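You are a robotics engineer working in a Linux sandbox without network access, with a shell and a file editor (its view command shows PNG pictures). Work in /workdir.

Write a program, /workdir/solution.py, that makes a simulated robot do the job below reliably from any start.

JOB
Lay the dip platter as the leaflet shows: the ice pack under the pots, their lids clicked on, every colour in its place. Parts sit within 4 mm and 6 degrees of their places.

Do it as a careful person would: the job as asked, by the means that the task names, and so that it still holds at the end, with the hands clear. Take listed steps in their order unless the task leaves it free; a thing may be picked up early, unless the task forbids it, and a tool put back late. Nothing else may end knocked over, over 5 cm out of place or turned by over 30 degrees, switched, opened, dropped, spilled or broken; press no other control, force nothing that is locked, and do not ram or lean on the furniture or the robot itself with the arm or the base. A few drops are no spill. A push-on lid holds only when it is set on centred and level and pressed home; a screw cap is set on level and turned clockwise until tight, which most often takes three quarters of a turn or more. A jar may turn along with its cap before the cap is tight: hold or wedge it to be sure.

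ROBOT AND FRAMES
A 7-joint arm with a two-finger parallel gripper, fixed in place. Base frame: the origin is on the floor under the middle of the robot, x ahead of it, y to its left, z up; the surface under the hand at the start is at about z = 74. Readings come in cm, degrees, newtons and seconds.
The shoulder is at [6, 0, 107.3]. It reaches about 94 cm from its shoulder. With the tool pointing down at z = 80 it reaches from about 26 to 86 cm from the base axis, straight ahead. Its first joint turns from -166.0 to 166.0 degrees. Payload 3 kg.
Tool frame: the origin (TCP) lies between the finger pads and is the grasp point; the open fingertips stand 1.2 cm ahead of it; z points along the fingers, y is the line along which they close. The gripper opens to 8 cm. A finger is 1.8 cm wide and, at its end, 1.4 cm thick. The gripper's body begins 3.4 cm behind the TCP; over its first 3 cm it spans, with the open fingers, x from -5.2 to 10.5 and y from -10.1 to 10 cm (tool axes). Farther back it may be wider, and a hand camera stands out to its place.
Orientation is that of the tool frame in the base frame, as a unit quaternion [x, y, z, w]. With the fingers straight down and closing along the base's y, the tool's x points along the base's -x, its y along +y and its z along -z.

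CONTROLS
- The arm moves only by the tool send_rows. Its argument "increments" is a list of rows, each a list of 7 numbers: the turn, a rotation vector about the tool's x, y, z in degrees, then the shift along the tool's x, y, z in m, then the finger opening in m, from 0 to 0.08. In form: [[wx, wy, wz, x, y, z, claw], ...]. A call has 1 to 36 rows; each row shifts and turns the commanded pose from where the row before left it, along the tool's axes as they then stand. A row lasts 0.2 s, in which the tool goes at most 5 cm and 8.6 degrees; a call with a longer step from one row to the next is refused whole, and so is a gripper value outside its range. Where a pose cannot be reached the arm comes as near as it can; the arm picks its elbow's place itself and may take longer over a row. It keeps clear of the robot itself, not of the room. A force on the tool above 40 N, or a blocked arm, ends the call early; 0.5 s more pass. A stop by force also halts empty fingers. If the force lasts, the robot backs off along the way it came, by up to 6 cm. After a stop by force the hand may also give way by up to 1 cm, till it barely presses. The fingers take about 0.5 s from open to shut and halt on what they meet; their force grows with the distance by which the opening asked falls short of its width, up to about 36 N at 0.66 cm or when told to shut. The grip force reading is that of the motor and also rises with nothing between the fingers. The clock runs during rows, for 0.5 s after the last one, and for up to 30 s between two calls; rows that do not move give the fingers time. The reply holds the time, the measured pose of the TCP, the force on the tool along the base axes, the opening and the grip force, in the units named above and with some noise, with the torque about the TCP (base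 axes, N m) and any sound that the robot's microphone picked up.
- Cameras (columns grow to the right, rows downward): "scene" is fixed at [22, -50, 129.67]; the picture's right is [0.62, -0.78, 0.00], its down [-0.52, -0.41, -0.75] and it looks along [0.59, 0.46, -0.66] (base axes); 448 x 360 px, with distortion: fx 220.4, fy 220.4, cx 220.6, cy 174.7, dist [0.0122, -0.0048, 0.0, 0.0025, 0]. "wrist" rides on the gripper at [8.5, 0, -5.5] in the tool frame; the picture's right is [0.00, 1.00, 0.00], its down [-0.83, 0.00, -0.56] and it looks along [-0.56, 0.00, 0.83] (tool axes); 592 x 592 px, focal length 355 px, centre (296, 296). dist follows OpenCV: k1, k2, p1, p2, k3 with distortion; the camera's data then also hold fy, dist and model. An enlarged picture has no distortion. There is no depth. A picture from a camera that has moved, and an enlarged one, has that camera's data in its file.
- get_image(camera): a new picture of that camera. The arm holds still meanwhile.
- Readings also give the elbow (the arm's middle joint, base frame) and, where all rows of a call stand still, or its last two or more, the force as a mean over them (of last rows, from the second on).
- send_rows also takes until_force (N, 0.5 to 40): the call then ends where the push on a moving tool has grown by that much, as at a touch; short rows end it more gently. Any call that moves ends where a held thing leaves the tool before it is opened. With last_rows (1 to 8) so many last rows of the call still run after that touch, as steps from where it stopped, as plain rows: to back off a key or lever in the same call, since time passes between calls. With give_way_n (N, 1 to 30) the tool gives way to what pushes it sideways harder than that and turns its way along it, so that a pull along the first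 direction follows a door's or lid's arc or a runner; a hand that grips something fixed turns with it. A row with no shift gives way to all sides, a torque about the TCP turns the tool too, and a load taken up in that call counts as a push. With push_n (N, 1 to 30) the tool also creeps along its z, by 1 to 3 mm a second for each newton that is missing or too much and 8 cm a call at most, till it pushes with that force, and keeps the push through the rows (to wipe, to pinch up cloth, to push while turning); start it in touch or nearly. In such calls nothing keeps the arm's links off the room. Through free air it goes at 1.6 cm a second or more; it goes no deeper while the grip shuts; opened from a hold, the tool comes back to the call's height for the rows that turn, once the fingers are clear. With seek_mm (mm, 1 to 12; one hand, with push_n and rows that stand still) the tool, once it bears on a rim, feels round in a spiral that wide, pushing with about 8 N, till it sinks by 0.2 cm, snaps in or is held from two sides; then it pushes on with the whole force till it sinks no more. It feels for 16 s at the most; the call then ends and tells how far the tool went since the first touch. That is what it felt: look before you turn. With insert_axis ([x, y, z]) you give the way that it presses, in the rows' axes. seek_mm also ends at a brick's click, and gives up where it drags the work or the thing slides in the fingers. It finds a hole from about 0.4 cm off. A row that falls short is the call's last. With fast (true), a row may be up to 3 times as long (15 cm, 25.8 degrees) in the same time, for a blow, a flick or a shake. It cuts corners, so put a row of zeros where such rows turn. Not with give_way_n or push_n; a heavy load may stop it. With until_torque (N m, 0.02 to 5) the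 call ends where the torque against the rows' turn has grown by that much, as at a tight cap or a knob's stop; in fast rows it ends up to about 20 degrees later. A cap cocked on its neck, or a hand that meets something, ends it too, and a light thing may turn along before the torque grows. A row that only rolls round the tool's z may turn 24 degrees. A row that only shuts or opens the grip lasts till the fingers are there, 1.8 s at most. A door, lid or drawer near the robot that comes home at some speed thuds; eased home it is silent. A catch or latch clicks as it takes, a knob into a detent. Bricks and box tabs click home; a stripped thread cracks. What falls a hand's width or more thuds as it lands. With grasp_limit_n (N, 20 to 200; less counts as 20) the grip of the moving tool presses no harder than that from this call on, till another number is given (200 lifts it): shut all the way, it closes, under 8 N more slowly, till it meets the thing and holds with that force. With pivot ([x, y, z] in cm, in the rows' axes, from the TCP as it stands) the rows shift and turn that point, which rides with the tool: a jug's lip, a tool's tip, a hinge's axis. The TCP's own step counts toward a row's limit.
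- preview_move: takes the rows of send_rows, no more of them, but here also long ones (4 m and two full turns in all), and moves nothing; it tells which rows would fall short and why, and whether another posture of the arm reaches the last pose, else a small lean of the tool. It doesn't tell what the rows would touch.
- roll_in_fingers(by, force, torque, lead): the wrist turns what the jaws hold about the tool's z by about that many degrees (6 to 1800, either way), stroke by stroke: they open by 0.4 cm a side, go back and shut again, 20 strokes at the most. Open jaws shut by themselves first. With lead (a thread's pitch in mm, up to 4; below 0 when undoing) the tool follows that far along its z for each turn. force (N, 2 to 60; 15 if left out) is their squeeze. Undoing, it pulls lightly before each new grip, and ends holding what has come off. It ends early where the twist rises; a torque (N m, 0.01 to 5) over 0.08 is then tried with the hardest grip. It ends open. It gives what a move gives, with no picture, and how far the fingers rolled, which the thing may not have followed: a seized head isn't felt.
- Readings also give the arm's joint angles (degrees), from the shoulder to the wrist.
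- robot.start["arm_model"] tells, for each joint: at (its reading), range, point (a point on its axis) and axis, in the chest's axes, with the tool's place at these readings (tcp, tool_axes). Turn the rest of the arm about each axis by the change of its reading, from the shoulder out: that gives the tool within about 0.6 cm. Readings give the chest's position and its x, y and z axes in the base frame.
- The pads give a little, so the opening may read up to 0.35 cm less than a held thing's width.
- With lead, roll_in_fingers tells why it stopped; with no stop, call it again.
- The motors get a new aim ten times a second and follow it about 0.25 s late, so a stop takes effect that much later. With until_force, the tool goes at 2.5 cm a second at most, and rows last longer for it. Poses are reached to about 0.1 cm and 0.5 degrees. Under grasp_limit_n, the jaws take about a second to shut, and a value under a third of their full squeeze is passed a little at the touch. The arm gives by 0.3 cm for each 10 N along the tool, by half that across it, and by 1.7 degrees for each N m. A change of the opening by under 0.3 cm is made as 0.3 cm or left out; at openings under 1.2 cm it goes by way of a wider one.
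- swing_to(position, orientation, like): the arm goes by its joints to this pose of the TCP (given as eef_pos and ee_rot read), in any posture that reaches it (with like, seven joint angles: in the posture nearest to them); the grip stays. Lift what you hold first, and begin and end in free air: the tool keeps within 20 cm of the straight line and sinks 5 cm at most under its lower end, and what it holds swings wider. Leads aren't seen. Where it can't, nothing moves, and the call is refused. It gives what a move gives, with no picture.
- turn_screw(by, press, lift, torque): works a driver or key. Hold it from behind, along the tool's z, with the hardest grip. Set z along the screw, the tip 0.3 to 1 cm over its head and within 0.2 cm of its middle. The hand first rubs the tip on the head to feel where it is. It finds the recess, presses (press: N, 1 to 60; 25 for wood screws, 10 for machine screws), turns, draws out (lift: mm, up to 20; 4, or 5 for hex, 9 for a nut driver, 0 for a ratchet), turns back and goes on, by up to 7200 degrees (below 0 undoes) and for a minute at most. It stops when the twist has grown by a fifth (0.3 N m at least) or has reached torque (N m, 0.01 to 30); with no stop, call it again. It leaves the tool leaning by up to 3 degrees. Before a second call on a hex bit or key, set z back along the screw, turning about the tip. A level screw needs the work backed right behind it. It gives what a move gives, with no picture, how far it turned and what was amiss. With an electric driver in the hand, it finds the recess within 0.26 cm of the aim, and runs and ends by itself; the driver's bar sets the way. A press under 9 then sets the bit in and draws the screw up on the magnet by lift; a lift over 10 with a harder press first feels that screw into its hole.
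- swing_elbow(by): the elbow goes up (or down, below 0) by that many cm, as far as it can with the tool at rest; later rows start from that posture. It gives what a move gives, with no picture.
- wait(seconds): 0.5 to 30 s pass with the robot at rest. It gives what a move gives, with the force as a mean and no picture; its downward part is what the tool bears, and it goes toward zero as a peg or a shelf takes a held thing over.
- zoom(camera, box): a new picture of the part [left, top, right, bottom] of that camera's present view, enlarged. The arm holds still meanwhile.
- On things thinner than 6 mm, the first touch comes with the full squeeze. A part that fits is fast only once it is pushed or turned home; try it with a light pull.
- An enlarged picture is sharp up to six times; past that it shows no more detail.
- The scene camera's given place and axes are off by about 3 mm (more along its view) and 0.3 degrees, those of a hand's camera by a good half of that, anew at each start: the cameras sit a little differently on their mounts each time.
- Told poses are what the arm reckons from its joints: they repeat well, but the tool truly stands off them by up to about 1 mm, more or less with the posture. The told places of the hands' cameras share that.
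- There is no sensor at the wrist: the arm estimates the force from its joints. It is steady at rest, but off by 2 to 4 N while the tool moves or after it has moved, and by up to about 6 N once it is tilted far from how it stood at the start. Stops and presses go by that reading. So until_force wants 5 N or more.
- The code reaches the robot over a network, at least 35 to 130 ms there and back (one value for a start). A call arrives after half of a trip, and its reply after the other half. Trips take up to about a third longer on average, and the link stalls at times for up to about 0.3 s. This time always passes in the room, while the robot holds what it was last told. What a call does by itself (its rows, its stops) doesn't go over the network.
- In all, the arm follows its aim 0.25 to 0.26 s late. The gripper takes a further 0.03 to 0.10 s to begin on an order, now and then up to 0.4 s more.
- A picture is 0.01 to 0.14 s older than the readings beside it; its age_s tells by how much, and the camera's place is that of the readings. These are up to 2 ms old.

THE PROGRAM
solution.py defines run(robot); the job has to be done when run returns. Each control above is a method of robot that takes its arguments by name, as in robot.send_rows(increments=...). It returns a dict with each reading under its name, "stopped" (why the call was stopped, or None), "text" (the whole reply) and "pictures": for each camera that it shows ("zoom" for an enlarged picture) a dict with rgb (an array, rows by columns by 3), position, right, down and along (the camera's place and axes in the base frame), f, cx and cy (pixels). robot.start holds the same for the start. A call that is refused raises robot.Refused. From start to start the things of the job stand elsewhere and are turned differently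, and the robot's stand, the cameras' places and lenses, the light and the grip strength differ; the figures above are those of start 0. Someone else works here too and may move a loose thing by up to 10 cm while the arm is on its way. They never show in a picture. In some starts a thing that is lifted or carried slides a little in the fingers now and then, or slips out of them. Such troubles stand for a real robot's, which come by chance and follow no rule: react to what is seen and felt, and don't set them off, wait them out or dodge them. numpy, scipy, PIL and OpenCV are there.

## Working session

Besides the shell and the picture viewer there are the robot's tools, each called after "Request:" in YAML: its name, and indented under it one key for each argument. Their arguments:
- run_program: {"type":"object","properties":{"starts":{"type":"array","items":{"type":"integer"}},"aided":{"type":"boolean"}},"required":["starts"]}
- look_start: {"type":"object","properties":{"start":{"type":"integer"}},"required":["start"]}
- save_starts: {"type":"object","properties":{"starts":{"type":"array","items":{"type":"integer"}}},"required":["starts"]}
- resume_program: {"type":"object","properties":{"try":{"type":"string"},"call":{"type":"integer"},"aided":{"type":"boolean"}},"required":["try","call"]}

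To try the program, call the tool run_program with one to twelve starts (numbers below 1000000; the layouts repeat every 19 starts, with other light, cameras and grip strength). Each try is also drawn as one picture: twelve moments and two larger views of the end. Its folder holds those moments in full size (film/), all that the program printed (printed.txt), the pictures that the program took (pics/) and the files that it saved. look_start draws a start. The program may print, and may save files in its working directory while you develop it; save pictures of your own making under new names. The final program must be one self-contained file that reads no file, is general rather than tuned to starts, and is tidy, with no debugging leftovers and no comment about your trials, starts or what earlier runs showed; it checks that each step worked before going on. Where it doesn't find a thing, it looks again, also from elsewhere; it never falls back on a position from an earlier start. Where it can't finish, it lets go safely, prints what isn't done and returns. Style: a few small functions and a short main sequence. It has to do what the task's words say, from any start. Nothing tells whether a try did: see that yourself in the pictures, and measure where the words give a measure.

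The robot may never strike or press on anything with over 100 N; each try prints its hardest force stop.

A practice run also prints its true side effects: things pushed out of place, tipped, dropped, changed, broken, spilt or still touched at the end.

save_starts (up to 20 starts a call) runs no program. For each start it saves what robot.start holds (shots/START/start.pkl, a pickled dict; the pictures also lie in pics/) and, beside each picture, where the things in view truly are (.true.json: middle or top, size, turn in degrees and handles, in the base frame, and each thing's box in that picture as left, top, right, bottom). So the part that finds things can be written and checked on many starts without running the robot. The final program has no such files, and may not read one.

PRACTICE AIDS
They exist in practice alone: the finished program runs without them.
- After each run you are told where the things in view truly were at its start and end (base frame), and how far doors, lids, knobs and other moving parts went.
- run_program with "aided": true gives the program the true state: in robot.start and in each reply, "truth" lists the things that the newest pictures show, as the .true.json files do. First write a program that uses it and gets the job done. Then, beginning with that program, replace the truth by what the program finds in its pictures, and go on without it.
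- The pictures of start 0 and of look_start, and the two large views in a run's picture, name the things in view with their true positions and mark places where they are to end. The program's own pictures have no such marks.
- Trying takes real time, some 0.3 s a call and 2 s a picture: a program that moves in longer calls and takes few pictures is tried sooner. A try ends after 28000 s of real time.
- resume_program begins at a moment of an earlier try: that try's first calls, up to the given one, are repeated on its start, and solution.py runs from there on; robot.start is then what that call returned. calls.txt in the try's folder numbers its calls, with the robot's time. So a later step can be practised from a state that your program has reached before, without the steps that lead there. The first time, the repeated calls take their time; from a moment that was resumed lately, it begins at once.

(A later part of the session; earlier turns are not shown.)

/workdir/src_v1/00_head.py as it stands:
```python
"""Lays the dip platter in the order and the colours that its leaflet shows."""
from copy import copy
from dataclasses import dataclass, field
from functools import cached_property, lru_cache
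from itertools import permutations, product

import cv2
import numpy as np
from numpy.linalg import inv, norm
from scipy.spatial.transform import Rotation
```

```bash
cd /workdir && ls && wc -l src/*.py hooks.py && cat src/00_head.py src/10_geometry.py src/20_models.py src/25_things.py
```

```text
build.sh
c_finger.py
c_holder.py
c_plat.py
c_right.py
calib1.py
collect.py
dev.py
ex1.py
ex2.py
ex3.py
ex4.py
ex5.py
exlib.py
hooks.py
lib0.py
logs.py
mont.py
off.py
pics
runs
shots
solution.py
src
src_v1
start0
sub.py
t_acc.py
t_base.py
t_bun.py
t_close.py
t_col.py
t_edge.py
t_far.py
t_fing.py
t_leaf.py
t_parts.py
t_plan.py
t_reach.py
t_ring.py
t_surv.py
t_x.py
view
   11 src/00_head.py
  150 src/10_geometry.py
  126 src/20_models.py
   66 src/25_things.py
  197 src/30_vision.py
  147 src/40_world.py
  142 src/50_arm.py
   93 src/60_survey.py
  112 src/70_plan.py
  257 src/80_job.py
   67 hooks.py
 1368 total
"""Lays the dip platter in the order and the colours that its leaflet shows."""
from contextlib import suppress
from copy import copy
from dataclasses import dataclass, field
from functools import cached_property, lru_cache
from itertools import permutations, product

import cv2
import numpy as np
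from numpy.linalg import inv, norm
from scipy.spatial.transform import Rotation


# ---------------------------------------------------------------- poses (4 x 4, cm, degrees)

EX, EY, EZ = np.eye(3)
DOWN = np.diag([-1.0, 1.0, -1.0])


def pose(place=(0, 0, 0), axes=np.eye(3)):
    return np.block([[axes, np.reshape(place, (3, 1))], [np.zeros(3), 1.0]])


def turn(vector):
    return Rotation.from_rotvec(np.radians(vector)).as_matrix()


def flat(x=0.0, y=0.0, z=0.0, yaw=0.0):
    return pose((x, y, z), turn(yaw * EZ))


def carry(m, points):
    return np.asarray(points, float) @ m[:3, :3].T + m[:3, 3]


def shifted(m, by):
    return pose(m[:3, 3] + by, m[:3, :3])


def nudged(m, step):
    """The pose shifted by step[:3] and turned about its origin by the rotation vector step[3:]."""
    return pose(m[:3, 3] + step[:3], turn(step[3:]) @ m[:3, :3])


def between(a, b):
    """The step that nudges pose a to pose b."""
    return np.append(b[:3, 3] - a[:3, 3], np.degrees(Rotation.from_matrix(b[:3, :3] @ a[:3, :3].T).as_rotvec()))


def gap(a, b):
    """How far two poses are apart, in cm and in degrees."""
    return norm(between(a, b).reshape(2, 3), axis=1)


def yaw_of(m):
    return np.degrees(np.arctan2(m[1, 0] - m[0, 1], m[0, 0] + m[1, 1]))


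def unit(v):
    return v / np.maximum(norm(v, axis=-1, keepdims=True), 1e-9)


def dot(a, b):
    return np.einsum("...i,...i", a, b)


def circle(count, start=0.0):
    angles = np.radians(start + np.arange(count) * 360 / count)
    return np.column_stack([np.cos(angles), np.sin(angles), 0 * angles])


def grid(a, b, counts):
    return np.stack(np.meshgrid(*map(np.linspace, a, b, counts)), -1).reshape(-1, 3)


def shell(a, b, spacing):
    """Points all over the faces of a block."""
    counts = (np.abs(np.subtract(b, a)) / spacing + 2).astype(int)
    return np.vstack([grid(a, b, np.where(axis, 2, counts)) for axis in np.eye(3)])


# ---------------------------------------------------------------- wire models

class Shape:
    """A thing's edges and colours as they show in a picture, and the solids that it fills."""

    def __init__(self, grain=0.2, plain=False):
        self.grain, self.plain = grain, plain      # plain: of one colour right up to its outline
        self.edges = np.zeros((0, 14))        # point, way, two face normals, rounding, shows as a crease
        self.skin = np.zeros((0, 7))          # point, normal, colour
        self.surface = np.zeros((0, 3))
        self.boxes, self.drums = [], []

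    def add_edges(self, points, ways, face_a, face_b, rounding=0.0, crease=True):
        columns = np.broadcast_arrays(points, ways, face_a, face_b)
        self.edges = np.vstack([self.edges, np.hstack([*columns, np.tile([rounding, crease], (len(points), 1))])])
        return self

    def line(self, a, b, face_a=EZ, face_b=EZ, rounding=0.0, spacing=0.5, crease=True):
        way = np.subtract(b, a)
        count = max(2, int(norm(way) / spacing + 0.4))
        points = a + np.outer((np.arange(count) + 1) / (count + 1), way)
        return self.add_edges(points - rounding * (face_a + face_b), unit(way), face_a, face_b, rounding, crease)

    def ring(self, centre, radius, up=1, out=1):
        radial = circle(max(16, int(14 * radius)))
        return self.add_edges(centre + radius * radial, np.cross(EZ, radial), up * EZ, out * radial)

    def box(self, a, b, edges="", rounding=0.0, spacing=0.5):
        """A block between two corners; edges names those that show: t(op), u(pright), b(ottom)."""
        low, high = np.minimum(a, b), np.maximum(a, b)
        self.boxes.append((low + 0.3 * rounding, high - 0.3 * rounding))
        self.surface = np.vstack([self.surface, shell(low, high, self.grain)])
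        for (way, u, v), s, t in product([(EX, EY, EZ), (EY, EX, EZ), (EZ, EX, EY)], (-1, 1), (-1, 1)):
            if ("u" if way[2] else "t" if t > 0 else "b") in edges:
                start = np.where(s * u + t * v > 0, high, low)
                self.line(start, start + way * (high - low), s * u, t * v, rounding, spacing)
        return self

    def drum(self, x, y, low, high, radius, shows=True):
        self.drums.append((x, y, low, high, radius))
        out, arc, z = shell((0, 0, low), (radius, 2 * np.pi * radius, high), self.grain).T
        self.surface = np.vstack([self.surface, np.c_[x + out * np.cos(arc / radius), y + out * np.sin(arc / radius), z]])
        for u, v in product((-EX, EX), (-EY, EY)) if shows else ():
            corner = (x, y, 0) + radius * (u + v)
            self.line(corner + low * EZ, corner + high * EZ, u, v, radius, 0.35, crease=False)
        return self

    def paint(self, colour, points, normals=(0, 0, 0)):
        columns = np.broadcast_arrays(points, normals)
        self.skin = np.vstack([self.skin, np.hstack([*columns, np.full((len(points), 1), list(COLOURS).index(colour))])])
        return self

    def outline(self, eye, chosen=slice(None)):
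        """Points on the edges as seen from eye (or from many), the edges' ways, which of them show,
        and for those that bound the thing, the way out of it."""
        points, ways, face_a, face_b, rounding, crease = np.hsplit(self.edges[chosen], [3, 6, 9, 12, 13])
        sight = eye[..., None, :] - points
        see_a, see_b = dot(sight, face_a) > 0, dot(sight, face_b) > 0
        across = np.cross(ways, sight)
        near = np.minimum(rounding / norm(across, axis=-1, keepdims=True), 1)
        across = unit(across)
        tangent = across * np.sign(dot(across, face_a + face_b))[..., None] * np.sqrt(1 - near ** 2)
        bulge = np.where((see_a & see_b)[..., None], unit(face_a + face_b), tangent + near * np.cross(across, ways))
        rim = see_a ^ see_b
        return points + rounding * bulge, ways, rim | (see_a & (crease[:, 0] > 0)), tangent * rim[..., None]

    def hides(self, eye, points, margin):
        """Which points lie behind the solids, grown by margin."""
        sight = eye - points + 1e-9
        hidden = np.zeros(len(points), bool)
        for low, high in self.boxes:
            a, b = (low - margin - points) / sight, (high + margin - points) / sight
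            hidden |= np.maximum(np.minimum(a, b).max(1), 0) < np.minimum(np.maximum(a, b).min(1), 1)
        for x, y, low, high, radius in self.drums:
            a, b = (low - margin - points[:, 2]) / sight[:, 2], (high + margin - points[:, 2]) / sight[:, 2]
            first, last = np.maximum(np.minimum(a, b), 0), np.minimum(np.maximum(a, b), 1)
            off, way = points[:, :2] - (x, y), sight[:, :2]
            nearest = np.clip(-dot(off, way) / dot(way, way), first, last)
            hidden |= (first < last) & (norm(off + nearest[:, None] * way, axis=1) < radius + margin)
        return hidden


# ---------------------------------------------------------------- what the things look like

COLOURS = {  # hue, how far off it may be, least and most saturation, least brightness
    "slate": (205, 180, 0.0, 0.22, 60), "wood": (34, 9, 0.28, 0.8, 50), "white": (0, 180, 0.0, 0.16, 165),
    "clear": (0, 180, 0.0, 0.25, 165), "sky": (202, 12, 0.33, 1.0, 150), "blue": (226, 17, 0.22, 1.0, 30),
    "green": (138, 22, 0.22, 1.0, 30), "red": (1, 11, 0.4, 1.0, 50), "cream": (48, 22, 0.07, 0.32, 170),
    "herb": (73, 14, 0.17, 0.45, 120), "salmon": (22, 8, 0.38, 0.68, 150), "orange": (22, 7, 0.66, 1.0, 90),
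    "lime": (96, 34, 0.22, 0.8, 40), "ivory": (42, 38, 0.03, 0.27, 95), "yellow": (50, 8, 0.4, 1.0, 130),
}
BOARD_GREY = np.array([136, 141, 145])
SLOTS = 5.28 * (np.arange(4) - 1.5)
SOCKETS, RACKS = [(0.5, -42), (8, -42)], list(product((-11.6, -7.6), (24, 37)))      # stands on the boards
DRAWING, DRAWING_SCALE = np.array([4.7, -10.15, 0]), 0.35       # the view from above on the leaflet


@lru_cache(None)
def fingers_shape(opening):
    """The fingers, in the tool's frame."""
    shape = Shape(0.3)
    steps = [(0, 1.47, 1.2, 0.1), (0, 1.62, 0.1, -0.5), (0.7, 2.05, -0.5, -1.3), (0.9, 2.4, -1.3, -1.9), (0.9, 2.75, -1.9, -3.4)]
    for side, (inner, outer, a, b) in product((-1, 1), steps):
        shape.box((-0.92, side * (opening / 2 + inner), a), (0.92, side * (opening / 2 + outer), b))
    return shape


@lru_cache(None)
def palm_shape():
    """The gripper's body, the camera and the wrist, in the tool's frame."""
    shape = Shape(0.8).box((-2.3, -10.1, -3.4), (2.3, 10.1, -10)).drum(0, 0, -22, -9, 5.5, False)
    return shape.box((0, -2, -4.7), (10.9, 2, -9)).box((-5.2, -3.2, -5), (0, 3.2, -9))


def finger_edges(opening):
    shape = Shape()
    pad_top, pad_far, pad_inner, pad_tip = (0.88, 0.92, -0.53), (-0.9, 0.82, -0.515), (-0.96, 0.02, -0.45), (0.75, 0.97, 1.09)
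    tip, heel, bend = (0.755, 1.447, 1.07), (0.70, 1.635, -0.435), (0.95, 2.54, -2.17)
    lines = [(pad_top, pad_far), (pad_far, pad_inner), (pad_top, pad_tip), (tip, heel), (heel, bend),
             (pad_far, (-0.85, 1.53, -1.9)), (tip, (0.75, 0.2, 1.09))]
    for side, ends in product((-1, 1), lines):
        a, b = (np.add(ends, (0, opening / 2, 0)) * (1, side, 1))
        shape.line(a, b, EX, EX, spacing=0.15)
    return shape


def boards_shape():
    shape = Shape()
    for side in (-1, 1):
        a, b = np.array([(-13.9, 16.63 * side, 0), (11.8, 44.33 * side, 0.8)])
        shape.box(a, b, "t", spacing=1.2).paint("slate", grid(a + (1, side, 0.8), b - (1, side, 0), (4, 3, 1)))
    for x, y in SOCKETS:
        shape.drum(x, y, 0.8, 3.0, 1.1, False)
    return shape.paint("wood", grid((-16.5, -42, 0), (-16.5, 42, 0), (1, 10, 1))).paint("wood", grid((-8, -12, 0), (8, 12, 0), (3, 2, 1)))


def leaflet_shape():
    """The sheet: x runs up it, z stands out of it."""
    shape = Shape().box((0, -21.3, -0.2), (30.1, 21.3, 0), "t", spacing=1.2)
    corners = DRAWING + DRAWING_SCALE * np.array([(-10, -14, 0), (-10, 14, 0), (10, 14, 0), (10, -14, 0)])
    for a, b in zip(corners, np.roll(corners, 1, 0)):
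        shape.line(a, b)
    return shape.paint("white", grid((0.5, -20, 0), (29, 20, 0), (2, 8, 1))).paint("white", grid((3, -2, 0), (7, 2, 0), (2, 2, 1)))


def platter_shape():
    shape = Shape().box((-10, -14, 0), (10, 14, 0.75)).paint("wood", grid((-9.6, -13.6, 2), (9.6, 13.6, 2), (2, 6, 1)))
    for x, high in (-10, 2.4), (0, 4.8), (9.2, 4.8):
        shape.box((x, -14, 0), (x + 0.8, 14, high), "t", 0.1)
    for side in (-1, 1):
        shape.box((-9.2, 13.2 * side, 0), (0, 14 * side, 2.4), "t", 0.1).box((0.8, 13.2 * side, 0), (9.2, 14 * side, 4.8), "t", 0.1)
        shape.box((0.8, 11.3 * side, 0), (9.2, 13.2 * side, 3.95)).line((0.8, 11.3 * side, 4), (9.2, 11.3 * side, 4), EZ, -side * EY, 0.1)
        for x in 0.8, 8.1:
            shape.box((x, 7 * side, 0), (x + 1.1, 11.3 * side, 1.6), "t", 0.05)
        for x, y in product((-9.2, -0.6), SLOTS):
            shape.box((x, y + 0.38 * side, 0.8), (x + 0.6, y + 0.62 * side, 2.4), "t", spacing=0.25)
    return shape


def ice_shape():
    return Shape(plain=True).box((-2.77, -10.97, 0), (2.77, 10.97, 1.77), "tub", 0.3).paint("sky", grid((-2, -10, 0.9), (2, 10, 0.9), (2, 8, 1)))


def holder_shape():
    shape = Shape().box((-4.05, -13.05, 0), (4.05, 13.05, 0.45), "t").paint("white", grid((-3.3, -12, 0.4), (3.3, 12, 0.4), (2, 8, 1)))
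    for y in -8.8, 0, 8.8:
        shape.ring((0, y, 0.45), 2.53, out=-1)
    for y in -4.4, 4.4:
        shape.drum(0, y, 0.45, 2.8, 0.9).ring((0, y, 2.8), 0.9)
    return shape


def pot_shape(colour, dip):
    shape = Shape().drum(0, 0, 0, 5.15, 2.38).ring(5.12 * EZ, 2.38).ring(5.12 * EZ, 2.13, out=-1).ring(0.08 * EZ, 2.36, up=-1)
    return shape.paint(colour, 2.3 * circle(12) + 3.8 * EZ, circle(12)).paint(dip, 0.9 * circle(5) + 4.6 * EZ, EZ)


def lid_shape():
    shape = Shape().drum(0, 0, 0, 1.35, 2.74).ring(1.3 * EZ, 2.74).ring(0.93 * EZ, 2.74).ring(0.1 * EZ, 2.73, up=-1)
    return shape.paint("clear", 2 * circle(10) + EZ)


def spoon_shape():
    shape = Shape().drum(0, 0, 0, 7.6, 0.44).paint("wood", grid((0, 0, 3), (0, 0, 10.5), (1, 1, 10)))
    rim = circle(20)[:, [2, 0, 1]] * (1, 1.2, 1.8) + (-0.3, 0, 9.4)
    for a, b in zip(rim, np.roll(rim, 1, 0)):
        shape.line(a, b, -EX, unit(np.cross(b - a, -EX)))
    return shape.box((-0.2, -0.8, 8.1), (0.35, 0.8, 10.7))


def divider_shape():
    shape = Shape().box((-0.2, -4.45, 0), (0.2, 4.45, 2.8), "tub", 0.04)
    for end, (z, face) in product((-EY, EY), [(0, -EZ), (2.8, EZ)]):
        shape.line(4.45 * end + (-0.12, 0, z), 4.45 * end + (0.12, 0, z), end, face, 0.04, 0.04)
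    return shape.paint("white", grid((0, -4.2, 1.8), (0, 4.2, 2.7), (1, 6, 2)))


def bundle_shape(colour):
    shape = Shape(plain=True).box((-3.5, -1.7, 1.25), (3.5, 1.7, 2.2), rounding=0.2).box((-3.5, -1.15, 0.3), (3.5, 1.15, 3.15))
    middle, radial = 1.72 * EZ, circle(20)[:, [2, 0, 1]]
    for u, v in product((-EY, EY), (-EZ, EZ)):
        corner = middle + 1.72 * (u + v)
        shape.line(corner - 3.5 * EX, corner + 3.5 * EX, u, v, 1.72, 0.35, crease=False)
    for x, face in (-3.5, -EX), (3.5, EX), (-0.06, radial), (0, radial), (0.06, radial):       # the ends and the band
        shape.add_edges(middle + 1.72 * radial + x * EX, np.cross(EX, radial), radial, face)
    return shape.paint(colour, grid((-2.9, -0.9, 1.72), (2.9, 0.9, 1.72), (6, 2, 1)))


# ---------------------------------------------------------------- how the things lie and are held

HALF_TURNS, ALL_TURNS = [flat(), flat(yaw=180)], [flat(yaw=yaw) for yaw in range(0, 360, 15)]


@dataclass(eq=False)
class Kind:
    grips: tuple = ()         # a point between the pads, the line they close along, its width, its drawback
    twins: tuple = (flat(),)  # the turns that leave it as it was
    rests: tuple = (flat(),)  # how it can lie on level ground
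    stands: tuple = (flat(),) # how it may be put down there
    seats: tuple = ()         # where the boards have a stand for it
    wobble: float = 0.0       # how far it may lean where it is found, in degrees
    entry: float = 1.0        # how deep it goes into its place
    drop: float = 0.0         # how far it has to slide in by itself, where the fingers can't follow
    rolls: bool = False       # about its x
    clicks: bool = False


@dataclass(eq=False)
class Thing:
    name: str
    shape: Shape
    pose: np.ndarray = None
    kind: Kind = Kind()
    base: object = None       # what it belongs in or on,
    place: np.ndarray = None  # and where
    riders: list = field(default_factory=list)
    detours: int = 0          # how often it was put down elsewhere

    @property
    def goal(self):
        return self.base.pose @ self.place

    def move_to(self, at):
        for rider in self.riders:
            rider.move_to(at @ inv(self.pose) @ rider.pose)
        self.pose = at


def make_parts():
    """The parts by their sort; their places are given by the leaflet."""
    ice = Kind([((0, 0, z), EX, 5.55, z) for z in (0.8, 1.0)], HALF_TURNS, drop=4.0)
    holder = Kind([((0, 4.4, z), way, 1.8, z) for z in (1.4, 1.9) for way in circle(12)[:6]], HALF_TURNS, entry=0.9)
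    pot = Kind([((0, 0, z), EX, 4.8, z) for z in (3.8, 4.4)], ALL_TURNS, [flat(), pose(2.4 * EZ, turn(90 * EY))],
               [flat(), *(pose(0.62 * EZ, turn(lean * EX)) for lean in (-15, 15))], wobble=8, entry=1.9)
    lid = Kind([((0, 0, z), EX, 5.5, 4 * z) for z in (0.75, 1.0, 1.25)], ALL_TURNS, wobble=4, clicks=True)
    lying = [pose((-np.sign(lean) * 5.6, 0, 0.45), turn(lean * EY)) for lean in (90, -90, 76, -76)]
    spoon = Kind([((0, 0, 8.9), EX, 0.7, 0), ((0, 0, 9.4), EY, 2.4, 3)], rests=[flat(), *lying[:2]], stands=lying, entry=4.3,
                 seats=[flat(x, y, 0.8) for x, y in SOCKETS])
    divider = Kind([((0, 0, z), EX, 0.4, 2 * z) for z in (1.9, 2.3)], HALF_TURNS, [flat(), pose(0.2 * EZ, turn(90 * EY))], entry=1.7,
                   seats=[flat(x, y, 0.8) for x, y in RACKS])
    bundle = Kind([*(((0, 0, z), EY, 3.35, 4 * z) for z in (1.8, 2.1)), ((0, 0, 1.8), EX, 7.0, 10)], HALF_TURNS, wobble=3, drop=2.3, rolls=True)
    vegetables = {"carrot": "orange", "cucumber": "lime", "pepper": "red", "radish": "ivory", "corn": "yellow"}
    dips = {"green": "herb", "blue": "cream", "red": "salmon"}
    return {
        "ice": [Thing("ice pack", ice_shape(), kind=ice)],
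        "holder": [Thing("pot holder", holder_shape(), kind=holder)],
        "pots": [Thing(f"{colour} pot", pot_shape(colour, dip), kind=pot) for colour, dip in dips.items()],
        "lids": [Thing("lid", lid_shape(), kind=lid) for _ in range(3)],
        "spoons": [Thing("spoon", spoon_shape(), kind=spoon) for _ in range(2)],
        "dividers": [Thing("divider", divider_shape(), kind=divider) for _ in range(4)],
        "bundles": [Thing(f"{name} bundle", bundle_shape(colour), kind=bundle) for name, colour in vegetables.items()],
    }
```

```bash
cd /workdir && cat src/30_vision.py src/40_world.py
```

```text
# ---------------------------------------------------------------- pictures

RANDOM = np.random.default_rng(0)


def camera_of(picture):
    return pose(picture["position"], np.column_stack([picture[key] for key in ("right", "down", "along")]))


class View:
    """A picture of the hand's camera, with the camera's pose and the hand that shows in it."""

    def __init__(self, picture, camera, tool, opening, gain=1):
        self.rgb = cv2.GaussianBlur(picture["rgb"] * np.float32(gain), (0, 0), 0.8)
        self.focal, self.centre = picture["f"], np.array([picture["cx"], picture["cy"]]) - 0.5
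        self.camera, self.hand = camera, Thing("hand", fingers_shape(round(opening, 1)), tool)

    def project(self, points):
        local = carry(inv(self.camera), points)
        return self.centre + self.focal * local[..., :2] / np.maximum(local[..., 2:], 0.01)

    def read(self, image, pixels):
        """The image's values at these pixels; zero outside it."""
        u, v = np.moveaxis(np.clip(pixels + 0.5, 0, np.array(image.shape[1::-1]) - 1).astype(int), -1, 0)
        return image[v, u]

    def hidden(self, points, things, margin=0.12):
        hidden = np.zeros(len(points), bool)
        for thing in things:
            back = inv(thing.pose)
            hidden |= thing.shape.hides(carry(back, self.camera[:3, 3]), carry(back, points), margin)
        return hidden

    def without(self, things):
        """The same view with these things blanked out."""
        free = self.free.astype(np.uint8)
        for thing in things:
            points = carry(thing.pose, thing.shape.surface[::7])
            points = points[carry(inv(self.camera), points)[:, 2] > 2]
            if len(points):
                cv2.fillConvexPoly(free, cv2.convexHull(self.project(points).astype(np.int32)), 0)
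        view = copy(self)
        view.free, view.grain, view.colours = free > 0, self.grain, self.colours
        return view

    @cached_property
    def free(self):
        """Where the picture shows something other than the fingers."""
        size = self.rgb.shape[1::-1]
        pixels = grid((0, 0, 1), (size[0], size[1], 1), (148, 148, 1))
        far = carry(self.camera, 30 * (pixels - (*self.centre, 0)) / (self.focal, self.focal, 1))
        free = np.pad(~self.hidden(far, [self.hand]).reshape(148, 148)[1:-1, 1:-1], 1)
        return cv2.resize(free.astype(np.uint8), size, interpolation=cv2.INTER_NEAREST) > 0

    @cached_property
    def grain(self):
        """The way of the edges around each pixel, as a complex number of twice its angle."""
        slope = (cv2.Sobel(self.rgb, -1, 0, 1) - 1j * cv2.Sobel(self.rgb, -1, 1, 0)) / 8
        square = (slope ** 2).sum(2)
        real, imaginary, power = (cv2.GaussianBlur(part, (0, 0), 2.0) for part in (square.real, square.imag, (abs(slope) ** 2).sum(2)))
        return (real + 1j * imaginary) / (power + 15)

    @cached_property
    def colours(self):
        """For each pixel and each of COLOURS, whether the pixel has it."""
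        hue, saturation, value = np.split(cv2.cvtColor(self.rgb, cv2.COLOR_RGB2HSV), 3, axis=2)
        middle, wide, least, most, dark = np.array(list(COLOURS.values()), np.float32).T
        return (abs((hue - middle + 180) % 360 - 180) <= wide) & (least <= saturation) & (saturation <= most) & (value >= dark)


def colour_share(shape, poses, views):
    """For each pose, the share of the shape's skin that shows in its own colour."""
    points, normals, colour = np.hsplit(shape.skin, [3, 6])
    good, seen = 0, 0.2 * len(points)
    for view in views:
        eyes = np.einsum("ni,nij->nj", view.camera[:3, 3] - poses[:, :3, 3], poses[:, :3, :3])
        pixels = view.project(points @ poses[:, :3, :3].transpose(0, 2, 1) + poses[:, None, :3, 3])
        shows = view.read(view.free, pixels) & (eyes @ normals.T >= dot(points, normals))
        matches = view.read(view.colours, pixels)[:, np.arange(len(points)), colour[:, 0].astype(int)]
        good, seen = good + (shows & matches).sum(1), seen + shows.sum(1)
    return good / seen


def edge_share(shape, poses, views):
    """For each pose, how well the pictures' edges run along the shape's."""
    chosen = np.linspace(0, len(shape.edges) - 1, 110).astype(int)
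    good, seen = 0, 15
    for view in views:
        eyes = np.einsum("ni,nij->nj", view.camera[:3, 3] - poses[:, :3, 3], poses[:, :3, :3])
        points, ways, shows, _ = shape.outline(eyes, chosen)
        pixels, ahead = (view.project(p @ poses[:, :3, :3].transpose(0, 2, 1) + poses[:, None, :3, 3]) for p in (points, points + 0.05 * ways))
        shows &= view.read(view.free, pixels)
        way = unit(ahead - pixels) @ (1, -1j)
        good, seen = good + (shows * (view.read(view.grain, pixels) * way ** 2).real).sum(1), seen + shows.sum(1)
    return good / seen


def scatter(poses, spread, count):
    """So many poses strewn around the given ones."""
    poses = np.array(poses)[np.arange(count) % len(poses)]
    steps = RANDOM.normal(size=(count, 6)) * spread
    poses[:, :3, 3] += steps[:, :3]
    poses[:, :3, :3] = turn(steps[:, 3:]) @ poses[:, :3, :3]
    return poses


def likely_poses(shape, guesses, views, spread):
    """Climbs from the best of many guessed poses to the few that suit the pictures best."""
    def merit(poses):
        return colour_share(shape, poses, views) * (0.3 + edge_share(shape, poses, views))

    shares = np.concatenate([colour_share(shape, part, views) for part in np.array_split(guesses, len(guesses) // 5000 + 1)])
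    poses = guesses[np.argsort(-shares)[:3000]]
    merits = merit(poses)
    for keep, scale in (200, 1.0), (120, 0.8), (80, 0.6), (60, 0.4), (50, 0.3), (40, 0.2):
        best = np.argsort(-merits)[:keep]
        tried = np.concatenate([poses[best], scatter(poses[best], scale * spread, 9 * keep)])
        merits = merit(tried).reshape(10, keep)
        poses, merits = tried[merits.argmax(0) * keep + np.arange(keep)], merits.max(0)
    distinct = []
    for at in poses[np.argsort(-merits)]:
        if all(norm(at[:3, 3] - other[:3, 3]) > 0.8 for other in distinct):
            distinct.append(at)
    return distinct[:5]


def edges_in_view(view, thing, others):
    """The thing's edge points that the view shows, their ways along and out, and their share of all that face it."""
    eye, axes = carry(inv(thing.pose), view.camera[:3, 3]), thing.pose[:3, :3]
    points, ways, facing, outward = thing.shape.outline(eye)
    facing &= ~thing.shape.hides(eye, points, -0.05)
    points = carry(thing.pose, points)
    shows = facing & (abs(view.project(points) / view.rgb.shape[1::-1] - 0.5) < 0.49).all(1)
    shows[shows] = ~view.hidden(points[shows], others)
    return points[shows], ways[shows] @ axes.T, outward[shows] @ axes.T, shows.sum() / max(facing.sum(), 1)


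def edge_marks(view, thing, others, frame, reach):
    """For the thing's edge points in view: how a step in frame moves them across the edge (pixels),
    and the offsets and strengths of the nearby edges in the picture."""
    points, ways, outward, _ = edges_in_view(view, thing, others)
    if not len(points):
        return np.zeros((0, 14))
    pixels = view.project(points)
    along = unit(view.project(points + 0.01 * ways) - pixels)
    across = along[:, ::-1] * (1, -1)
    side = np.sign(dot(view.project(points + 0.01 * outward) - pixels, across))[:, None]
    by_shift = np.column_stack([dot(view.project(points + 0.01 * axis) - pixels, across) / 0.01 for axis in frame[:3, :3].T])
    by_turn = np.radians(np.cross(carry(inv(frame), points), by_shift))
    span = min(reach * norm(by_shift, axis=1).mean(), 40) + 3
    offsets = np.arange(-span, span, 0.34)
    strip = (pixels[:, None] + offsets[:, None] * across[:, None]).astype(np.float32)
    profile = sum(cv2.remap(view.rgb, strip + np.float32(k * along[:, None]), None, cv2.INTER_CUBIC, borderMode=cv2.BORDER_REPLICATE) for k in (-2, 0, 2)) / 3
    slope = norm(profile[:, 4:] - profile[:, :-4], axis=2)
    peaks = (slope[:, 1:-1] * (slope[:, 1:-1] >= slope[:, 2:]) * (slope[:, 1:-1] > slope[:, :-2])) ** 2
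    peaks /= peaks + 60
    if thing.shape.plain:
        own = view.colours[..., int(thing.shape.skin[0, 6])]
        inside, outside = (view.read(own, strip[:, 3:-3] + k * (side * across)[:, None]) for k in (-2.5, 2.5))
        bounding = peaks * (inside & ~outside)
        peaks = np.where(bounding.max(1, keepdims=True) > 0.3, np.maximum(bounding, 0.15 * peaks), peaks)
    strongest = np.argsort(-peaks, axis=1)[:, :4]
    return np.hstack([by_shift, by_turn, offsets[3:-3][strongest], np.take_along_axis(peaks, strongest, 1)])


def best_step(marks, spread, so_far, starts, widest):
    """The step that lays most edge points on edges of the picture, and the share that then lie on one."""
    moves, offsets, strengths = np.hsplit(marks, [6, 10])
    steps = RANDOM.normal(size=(starts, 6)) * spread * np.linspace(0, 1, starts)[:, None]
    for width in np.geomspace(widest, 1.0, 9):
        miss = offsets - (steps @ moves.T)[..., None]
        near = strengths * np.exp(-0.5 * (miss / width) ** 2)
        total = near.sum(2) + 0.1
        stiffness = (moves.T * (1 - 0.1 / total)[:, None]) @ moves + np.diag((2 * width / spread) ** 2)
        pull = ((near * miss).sum(2) / total) @ moves - (steps + so_far) * (2 * width / spread) ** 2
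        steps += np.linalg.solve(stiffness, pull[..., None])[..., 0]
    best = np.argmax(np.log(total).sum(1) - 2 * (((steps + so_far) / spread) ** 2).sum(1))
    return steps[best], near[best].max(1).sum() / (len(marks) + 8)


def fit(thing, views, others, spread, frame=None):
    """The thing's pose near the present one that suits the pictures' edges best, and how well.
    spread is how far it may be off, in the axes of frame."""
    frame = pose(thing.pose[:3, 3]) if frame is None else frame
    spread, total = np.array(spread, float), np.zeros(6)
    moved = Thing(thing.name, thing.shape, thing.pose)
    reach = 2.5 * spread[:3].max() + 4 * np.radians(spread[3:].max())
    for scale, starts, widest in (1, 120, 4.0), (0.25, 1, 2.0), (0.1, 1, 1.2):
        marks = np.vstack([edge_marks(view, moved, others + [view.hand] * (thing.name != "fingers"), frame, scale * reach) for view in views])
        if len(marks) < 8:
            return thing.pose, 0.0
        step, share = best_step(marks, spread, total, starts, widest)
        total += step
        moved.pose = frame @ nudged(pose(), total) @ inv(frame) @ thing.pose
    return moved.pose, share


# ---------------------------------------------------------------- what is known of the table

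class Relief:
    """How high the things stand, as maps in which they are grown sideways by each of MARGINS."""
    MARGINS, CELL = (0, 0.1, 0.3, 0.6, 1.4), 0.1
    CORNER, SIZE = np.array([-50, -65]), np.array([900, 1300])

    def __init__(self, station, things):
        self.back = inv(station)
        points = carry(self.back, np.vstack([carry(thing.pose, thing.shape.surface) for thing in things]))
        heights = np.zeros(self.SIZE, np.float32)
        np.maximum.at(heights, self.cells(points), points[:, 2].astype(np.float32))
        heights = cv2.morphologyEx(heights, cv2.MORPH_CLOSE, np.ones((3, 3)))
        brushes = [cv2.getStructuringElement(cv2.MORPH_ELLIPSE, (round(2 * margin / self.CELL) + 1,) * 2) for margin in self.MARGINS]
        self.maps = np.dstack([cv2.dilate(heights, brush) for brush in brushes])

    def cells(self, points):
        return tuple(np.moveaxis(np.clip((points[..., :2] - self.CORNER) / self.CELL + 0.5, 0, self.SIZE - 1).astype(int), -1, 0))

    def height(self, points):
        return self.maps[self.cells(carry(self.back, points))]

    def rise(self, poses, points):
        """How far each pose must rise for its points to clear everything, for each margin."""
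        poses = (self.back @ poses).astype(np.float32)
        points = np.float32(points) @ poses[:, :3, :3].transpose(0, 2, 1) + poses[:, None, :3, 3]
        return (self.maps[self.cells(points)] - points[..., 2:]).max(1)


def strewn(station, low, high, count, rest=flat()):
    """Guessed poses all over a region of the table."""
    poses = np.tile(rest, (count, 1, 1))
    poses[:, :3, :3] = turn(np.outer(RANDOM.uniform(0, 360, count), EZ)) @ poses[:, :3, :3]
    poses[:, :2, 3] += RANDOM.uniform(low, high, (count, 2))
    return station @ poses


def judged(thing, at, views, others, spread):
    """The fitted pose near at, and how surely the thing is there."""
    at, share = fit(Thing(thing.name, thing.shape, at), views, others, spread)
    return at, share * min(1, 0.5 + colour_share(thing.shape, at[None], views)[0])


def best_pose(thing, guesses, views, others):
    """The pose near any of the guesses that suits the pictures best, and how surely."""
    wobble = thing.kind.wobble
    found = [(None, 0)]
    for at in likely_poses(thing.shape, guesses, views, np.array([1, 1, 0.4, wobble, wobble, 6])):
        found.append(judged(thing, at, views, others, (0.6, 0.6, 0.3, 0.3 + wobble, 0.3 + wobble, 3)))
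    return max(found, key=lambda pair: pair[1])


class Table:
    """The things on the table, where they were last seen."""
    SURE = 0.36

    def __init__(self):
        self.boards, self.platter = Thing("boards", boards_shape()), Thing("platter", platter_shape())
        self.leaflet, self.parts = Thing("leaflet", leaflet_shape()), make_parts()
        self.things = [self.boards, self.platter, self.leaflet, *sum(self.parts.values(), [])]

    def others(self, *without):
        return [thing for thing in self.things if thing.pose is not None and thing not in without]

    def relief(self, *without):
        return Relief(self.boards.pose, self.others(*without))

    def floor_under(self, points):
        """The height of the table, the board or the platter's floor there."""
        table, raised = self.boards.pose[2, 3], False
        for thing in [thing for thing in (self.boards, self.platter) if thing.pose is not None]:
            inside = carry(inv(thing.pose), np.atleast_2d(points) * (1, 1, 0) + (table + 0.4) * EZ)
            raised |= thing.shape.hides(inside, inside, 0)
        return table + 0.8 * raised

    def guesses(self, thing):
        """Lots of guessed poses, in batches from the likeliest kind on."""
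        station = self.boards.pose
        if thing is self.platter:
            yield scatter([station], (5, 5, 0, 0, 0, 12), 5000)
        elif thing is self.leaflet:
            yield scatter([station @ pose((15, 0, 0.1), turn(-60 * EY))], (4, 7, 0, 0, 0, 10), 5000)
        else:
            if thing.kind.seats:
                yield scatter([station @ seat for seat in thing.kind.seats], (0.3, 0.3, 0, 1, 1, 5), 1500)
            for rest in thing.kind.rests:
                poses = strewn(station, (-39, -49), (22, 49), 100000, rest)
                poses[:, 2, 3] += self.relief(thing).height(poses[:, :3, 3])[:, 1]
                yield poses

    def search(self, thing, views):
        """Looks for the thing all over these views."""
        others = self.others(thing, *thing.riders)
        blanked = [view.without([other for other in others if other not in (self.boards, self.platter)]) for view in views]
        for guesses in self.guesses(thing):
            at, sure = best_pose(thing, guesses, blanked, others)
            if sure > self.SURE + 0.08:
                self.settle(thing, at, views)
                return True
        return False

    def confirm(self, thing, views, spread=0.35):
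        """Whether the thing is about where it was; refines its pose."""
        tilt = 1 + thing.kind.wobble / 2
        at, sure = judged(thing, thing.pose, views, self.others(thing), (spread, spread, spread, tilt, tilt, 8 * spread))
        if sure > self.SURE:
            self.settle(thing, at, views)
        return sure > self.SURE

    def at_rest(self, thing, at):
        """The nearest pose in which the thing lies level on the ground, and the least height at which it may be as it is."""
        rest = max((rest @ twin for rest, twin in product(thing.kind.rests, thing.kind.twins)), key=lambda rest: at[2, :3] @ rest[2, :3])
        middle, points = pose(carry(at, thing.shape.surface.mean(0))), carry(at, thing.shape.surface[::5])
        floors = self.floor_under(points) if thing.kind.grips else np.full(len(points), self.boards.pose[2, 3])
        level = nudged(middle, np.r_[0, 0, 0, np.degrees(np.cross(at[:3, :3] @ rest[2, :3], EZ))]) @ inv(middle) @ at
        level[2, 3] = np.median(floors) + rest[2, 3]
        return level, at[2, 3] + (floors - points[:, 2]).max()

    def settle(self, thing, at, views):
        """Takes the thing to stand in its stand or lie level on what is under it, unless the pictures speak against that."""
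        middle = pose(thing.shape.surface.mean(0))
        sight = (views[-1].camera - at @ middle)[:3, 3]
        level, lowest = self.at_rest(thing, at)
        options = [(shifted(at, sight / sight[2] * max(0, lowest - at[2, 3])), thing.kind.wobble / 3 + 0.1, 1.5, 0)]
        for height in [level[2, 3]] + ([thing.goal[2, 3]] if thing.base else []):
            start = shifted(level, (height - level[2, 3]) * EZ)
            sink = ((start - at) @ middle)[2, 3]
            if gap(start, at)[1] < 14 and abs(sink) < 1.3:
                options.append((shifted(start, sight * (1, 1, 0) / sight[2] * sink), 0.01, 1.5, 0.12))
        for seat in thing.kind.seats:
            if gap(self.boards.pose @ seat @ middle, at @ middle)[0] < 2:
                options.append((self.boards.pose @ seat, 0.01, 0.3, 0.2))
        others = self.others(thing)
        fitted = [(*judged(thing, start, views, others, (0.2, 0.2, 0.01 + lean / 20, lean, lean, yaw)), bonus) for start, lean, yaw, bonus in options]
        at = max(fitted, key=lambda option: option[1] + option[2])[0]
        thing.move_to(min((at @ twin for twin in thing.kind.twins), key=lambda at: gap(at, thing.goal)[1]) if thing.base else at)

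    def refresh(self, views):
        """Brings the poses of the things that these views should show up to date; gives those that are gone."""
        gone = []
        for thing in self.others(self.boards):
            if max(edges_in_view(view, thing, [view.hand, *self.others(thing)])[-1] for view in views) > 0.4:
                if not (self.confirm(thing, views) or self.search(thing, views)):
                    gone.append(thing)
        return gone
```

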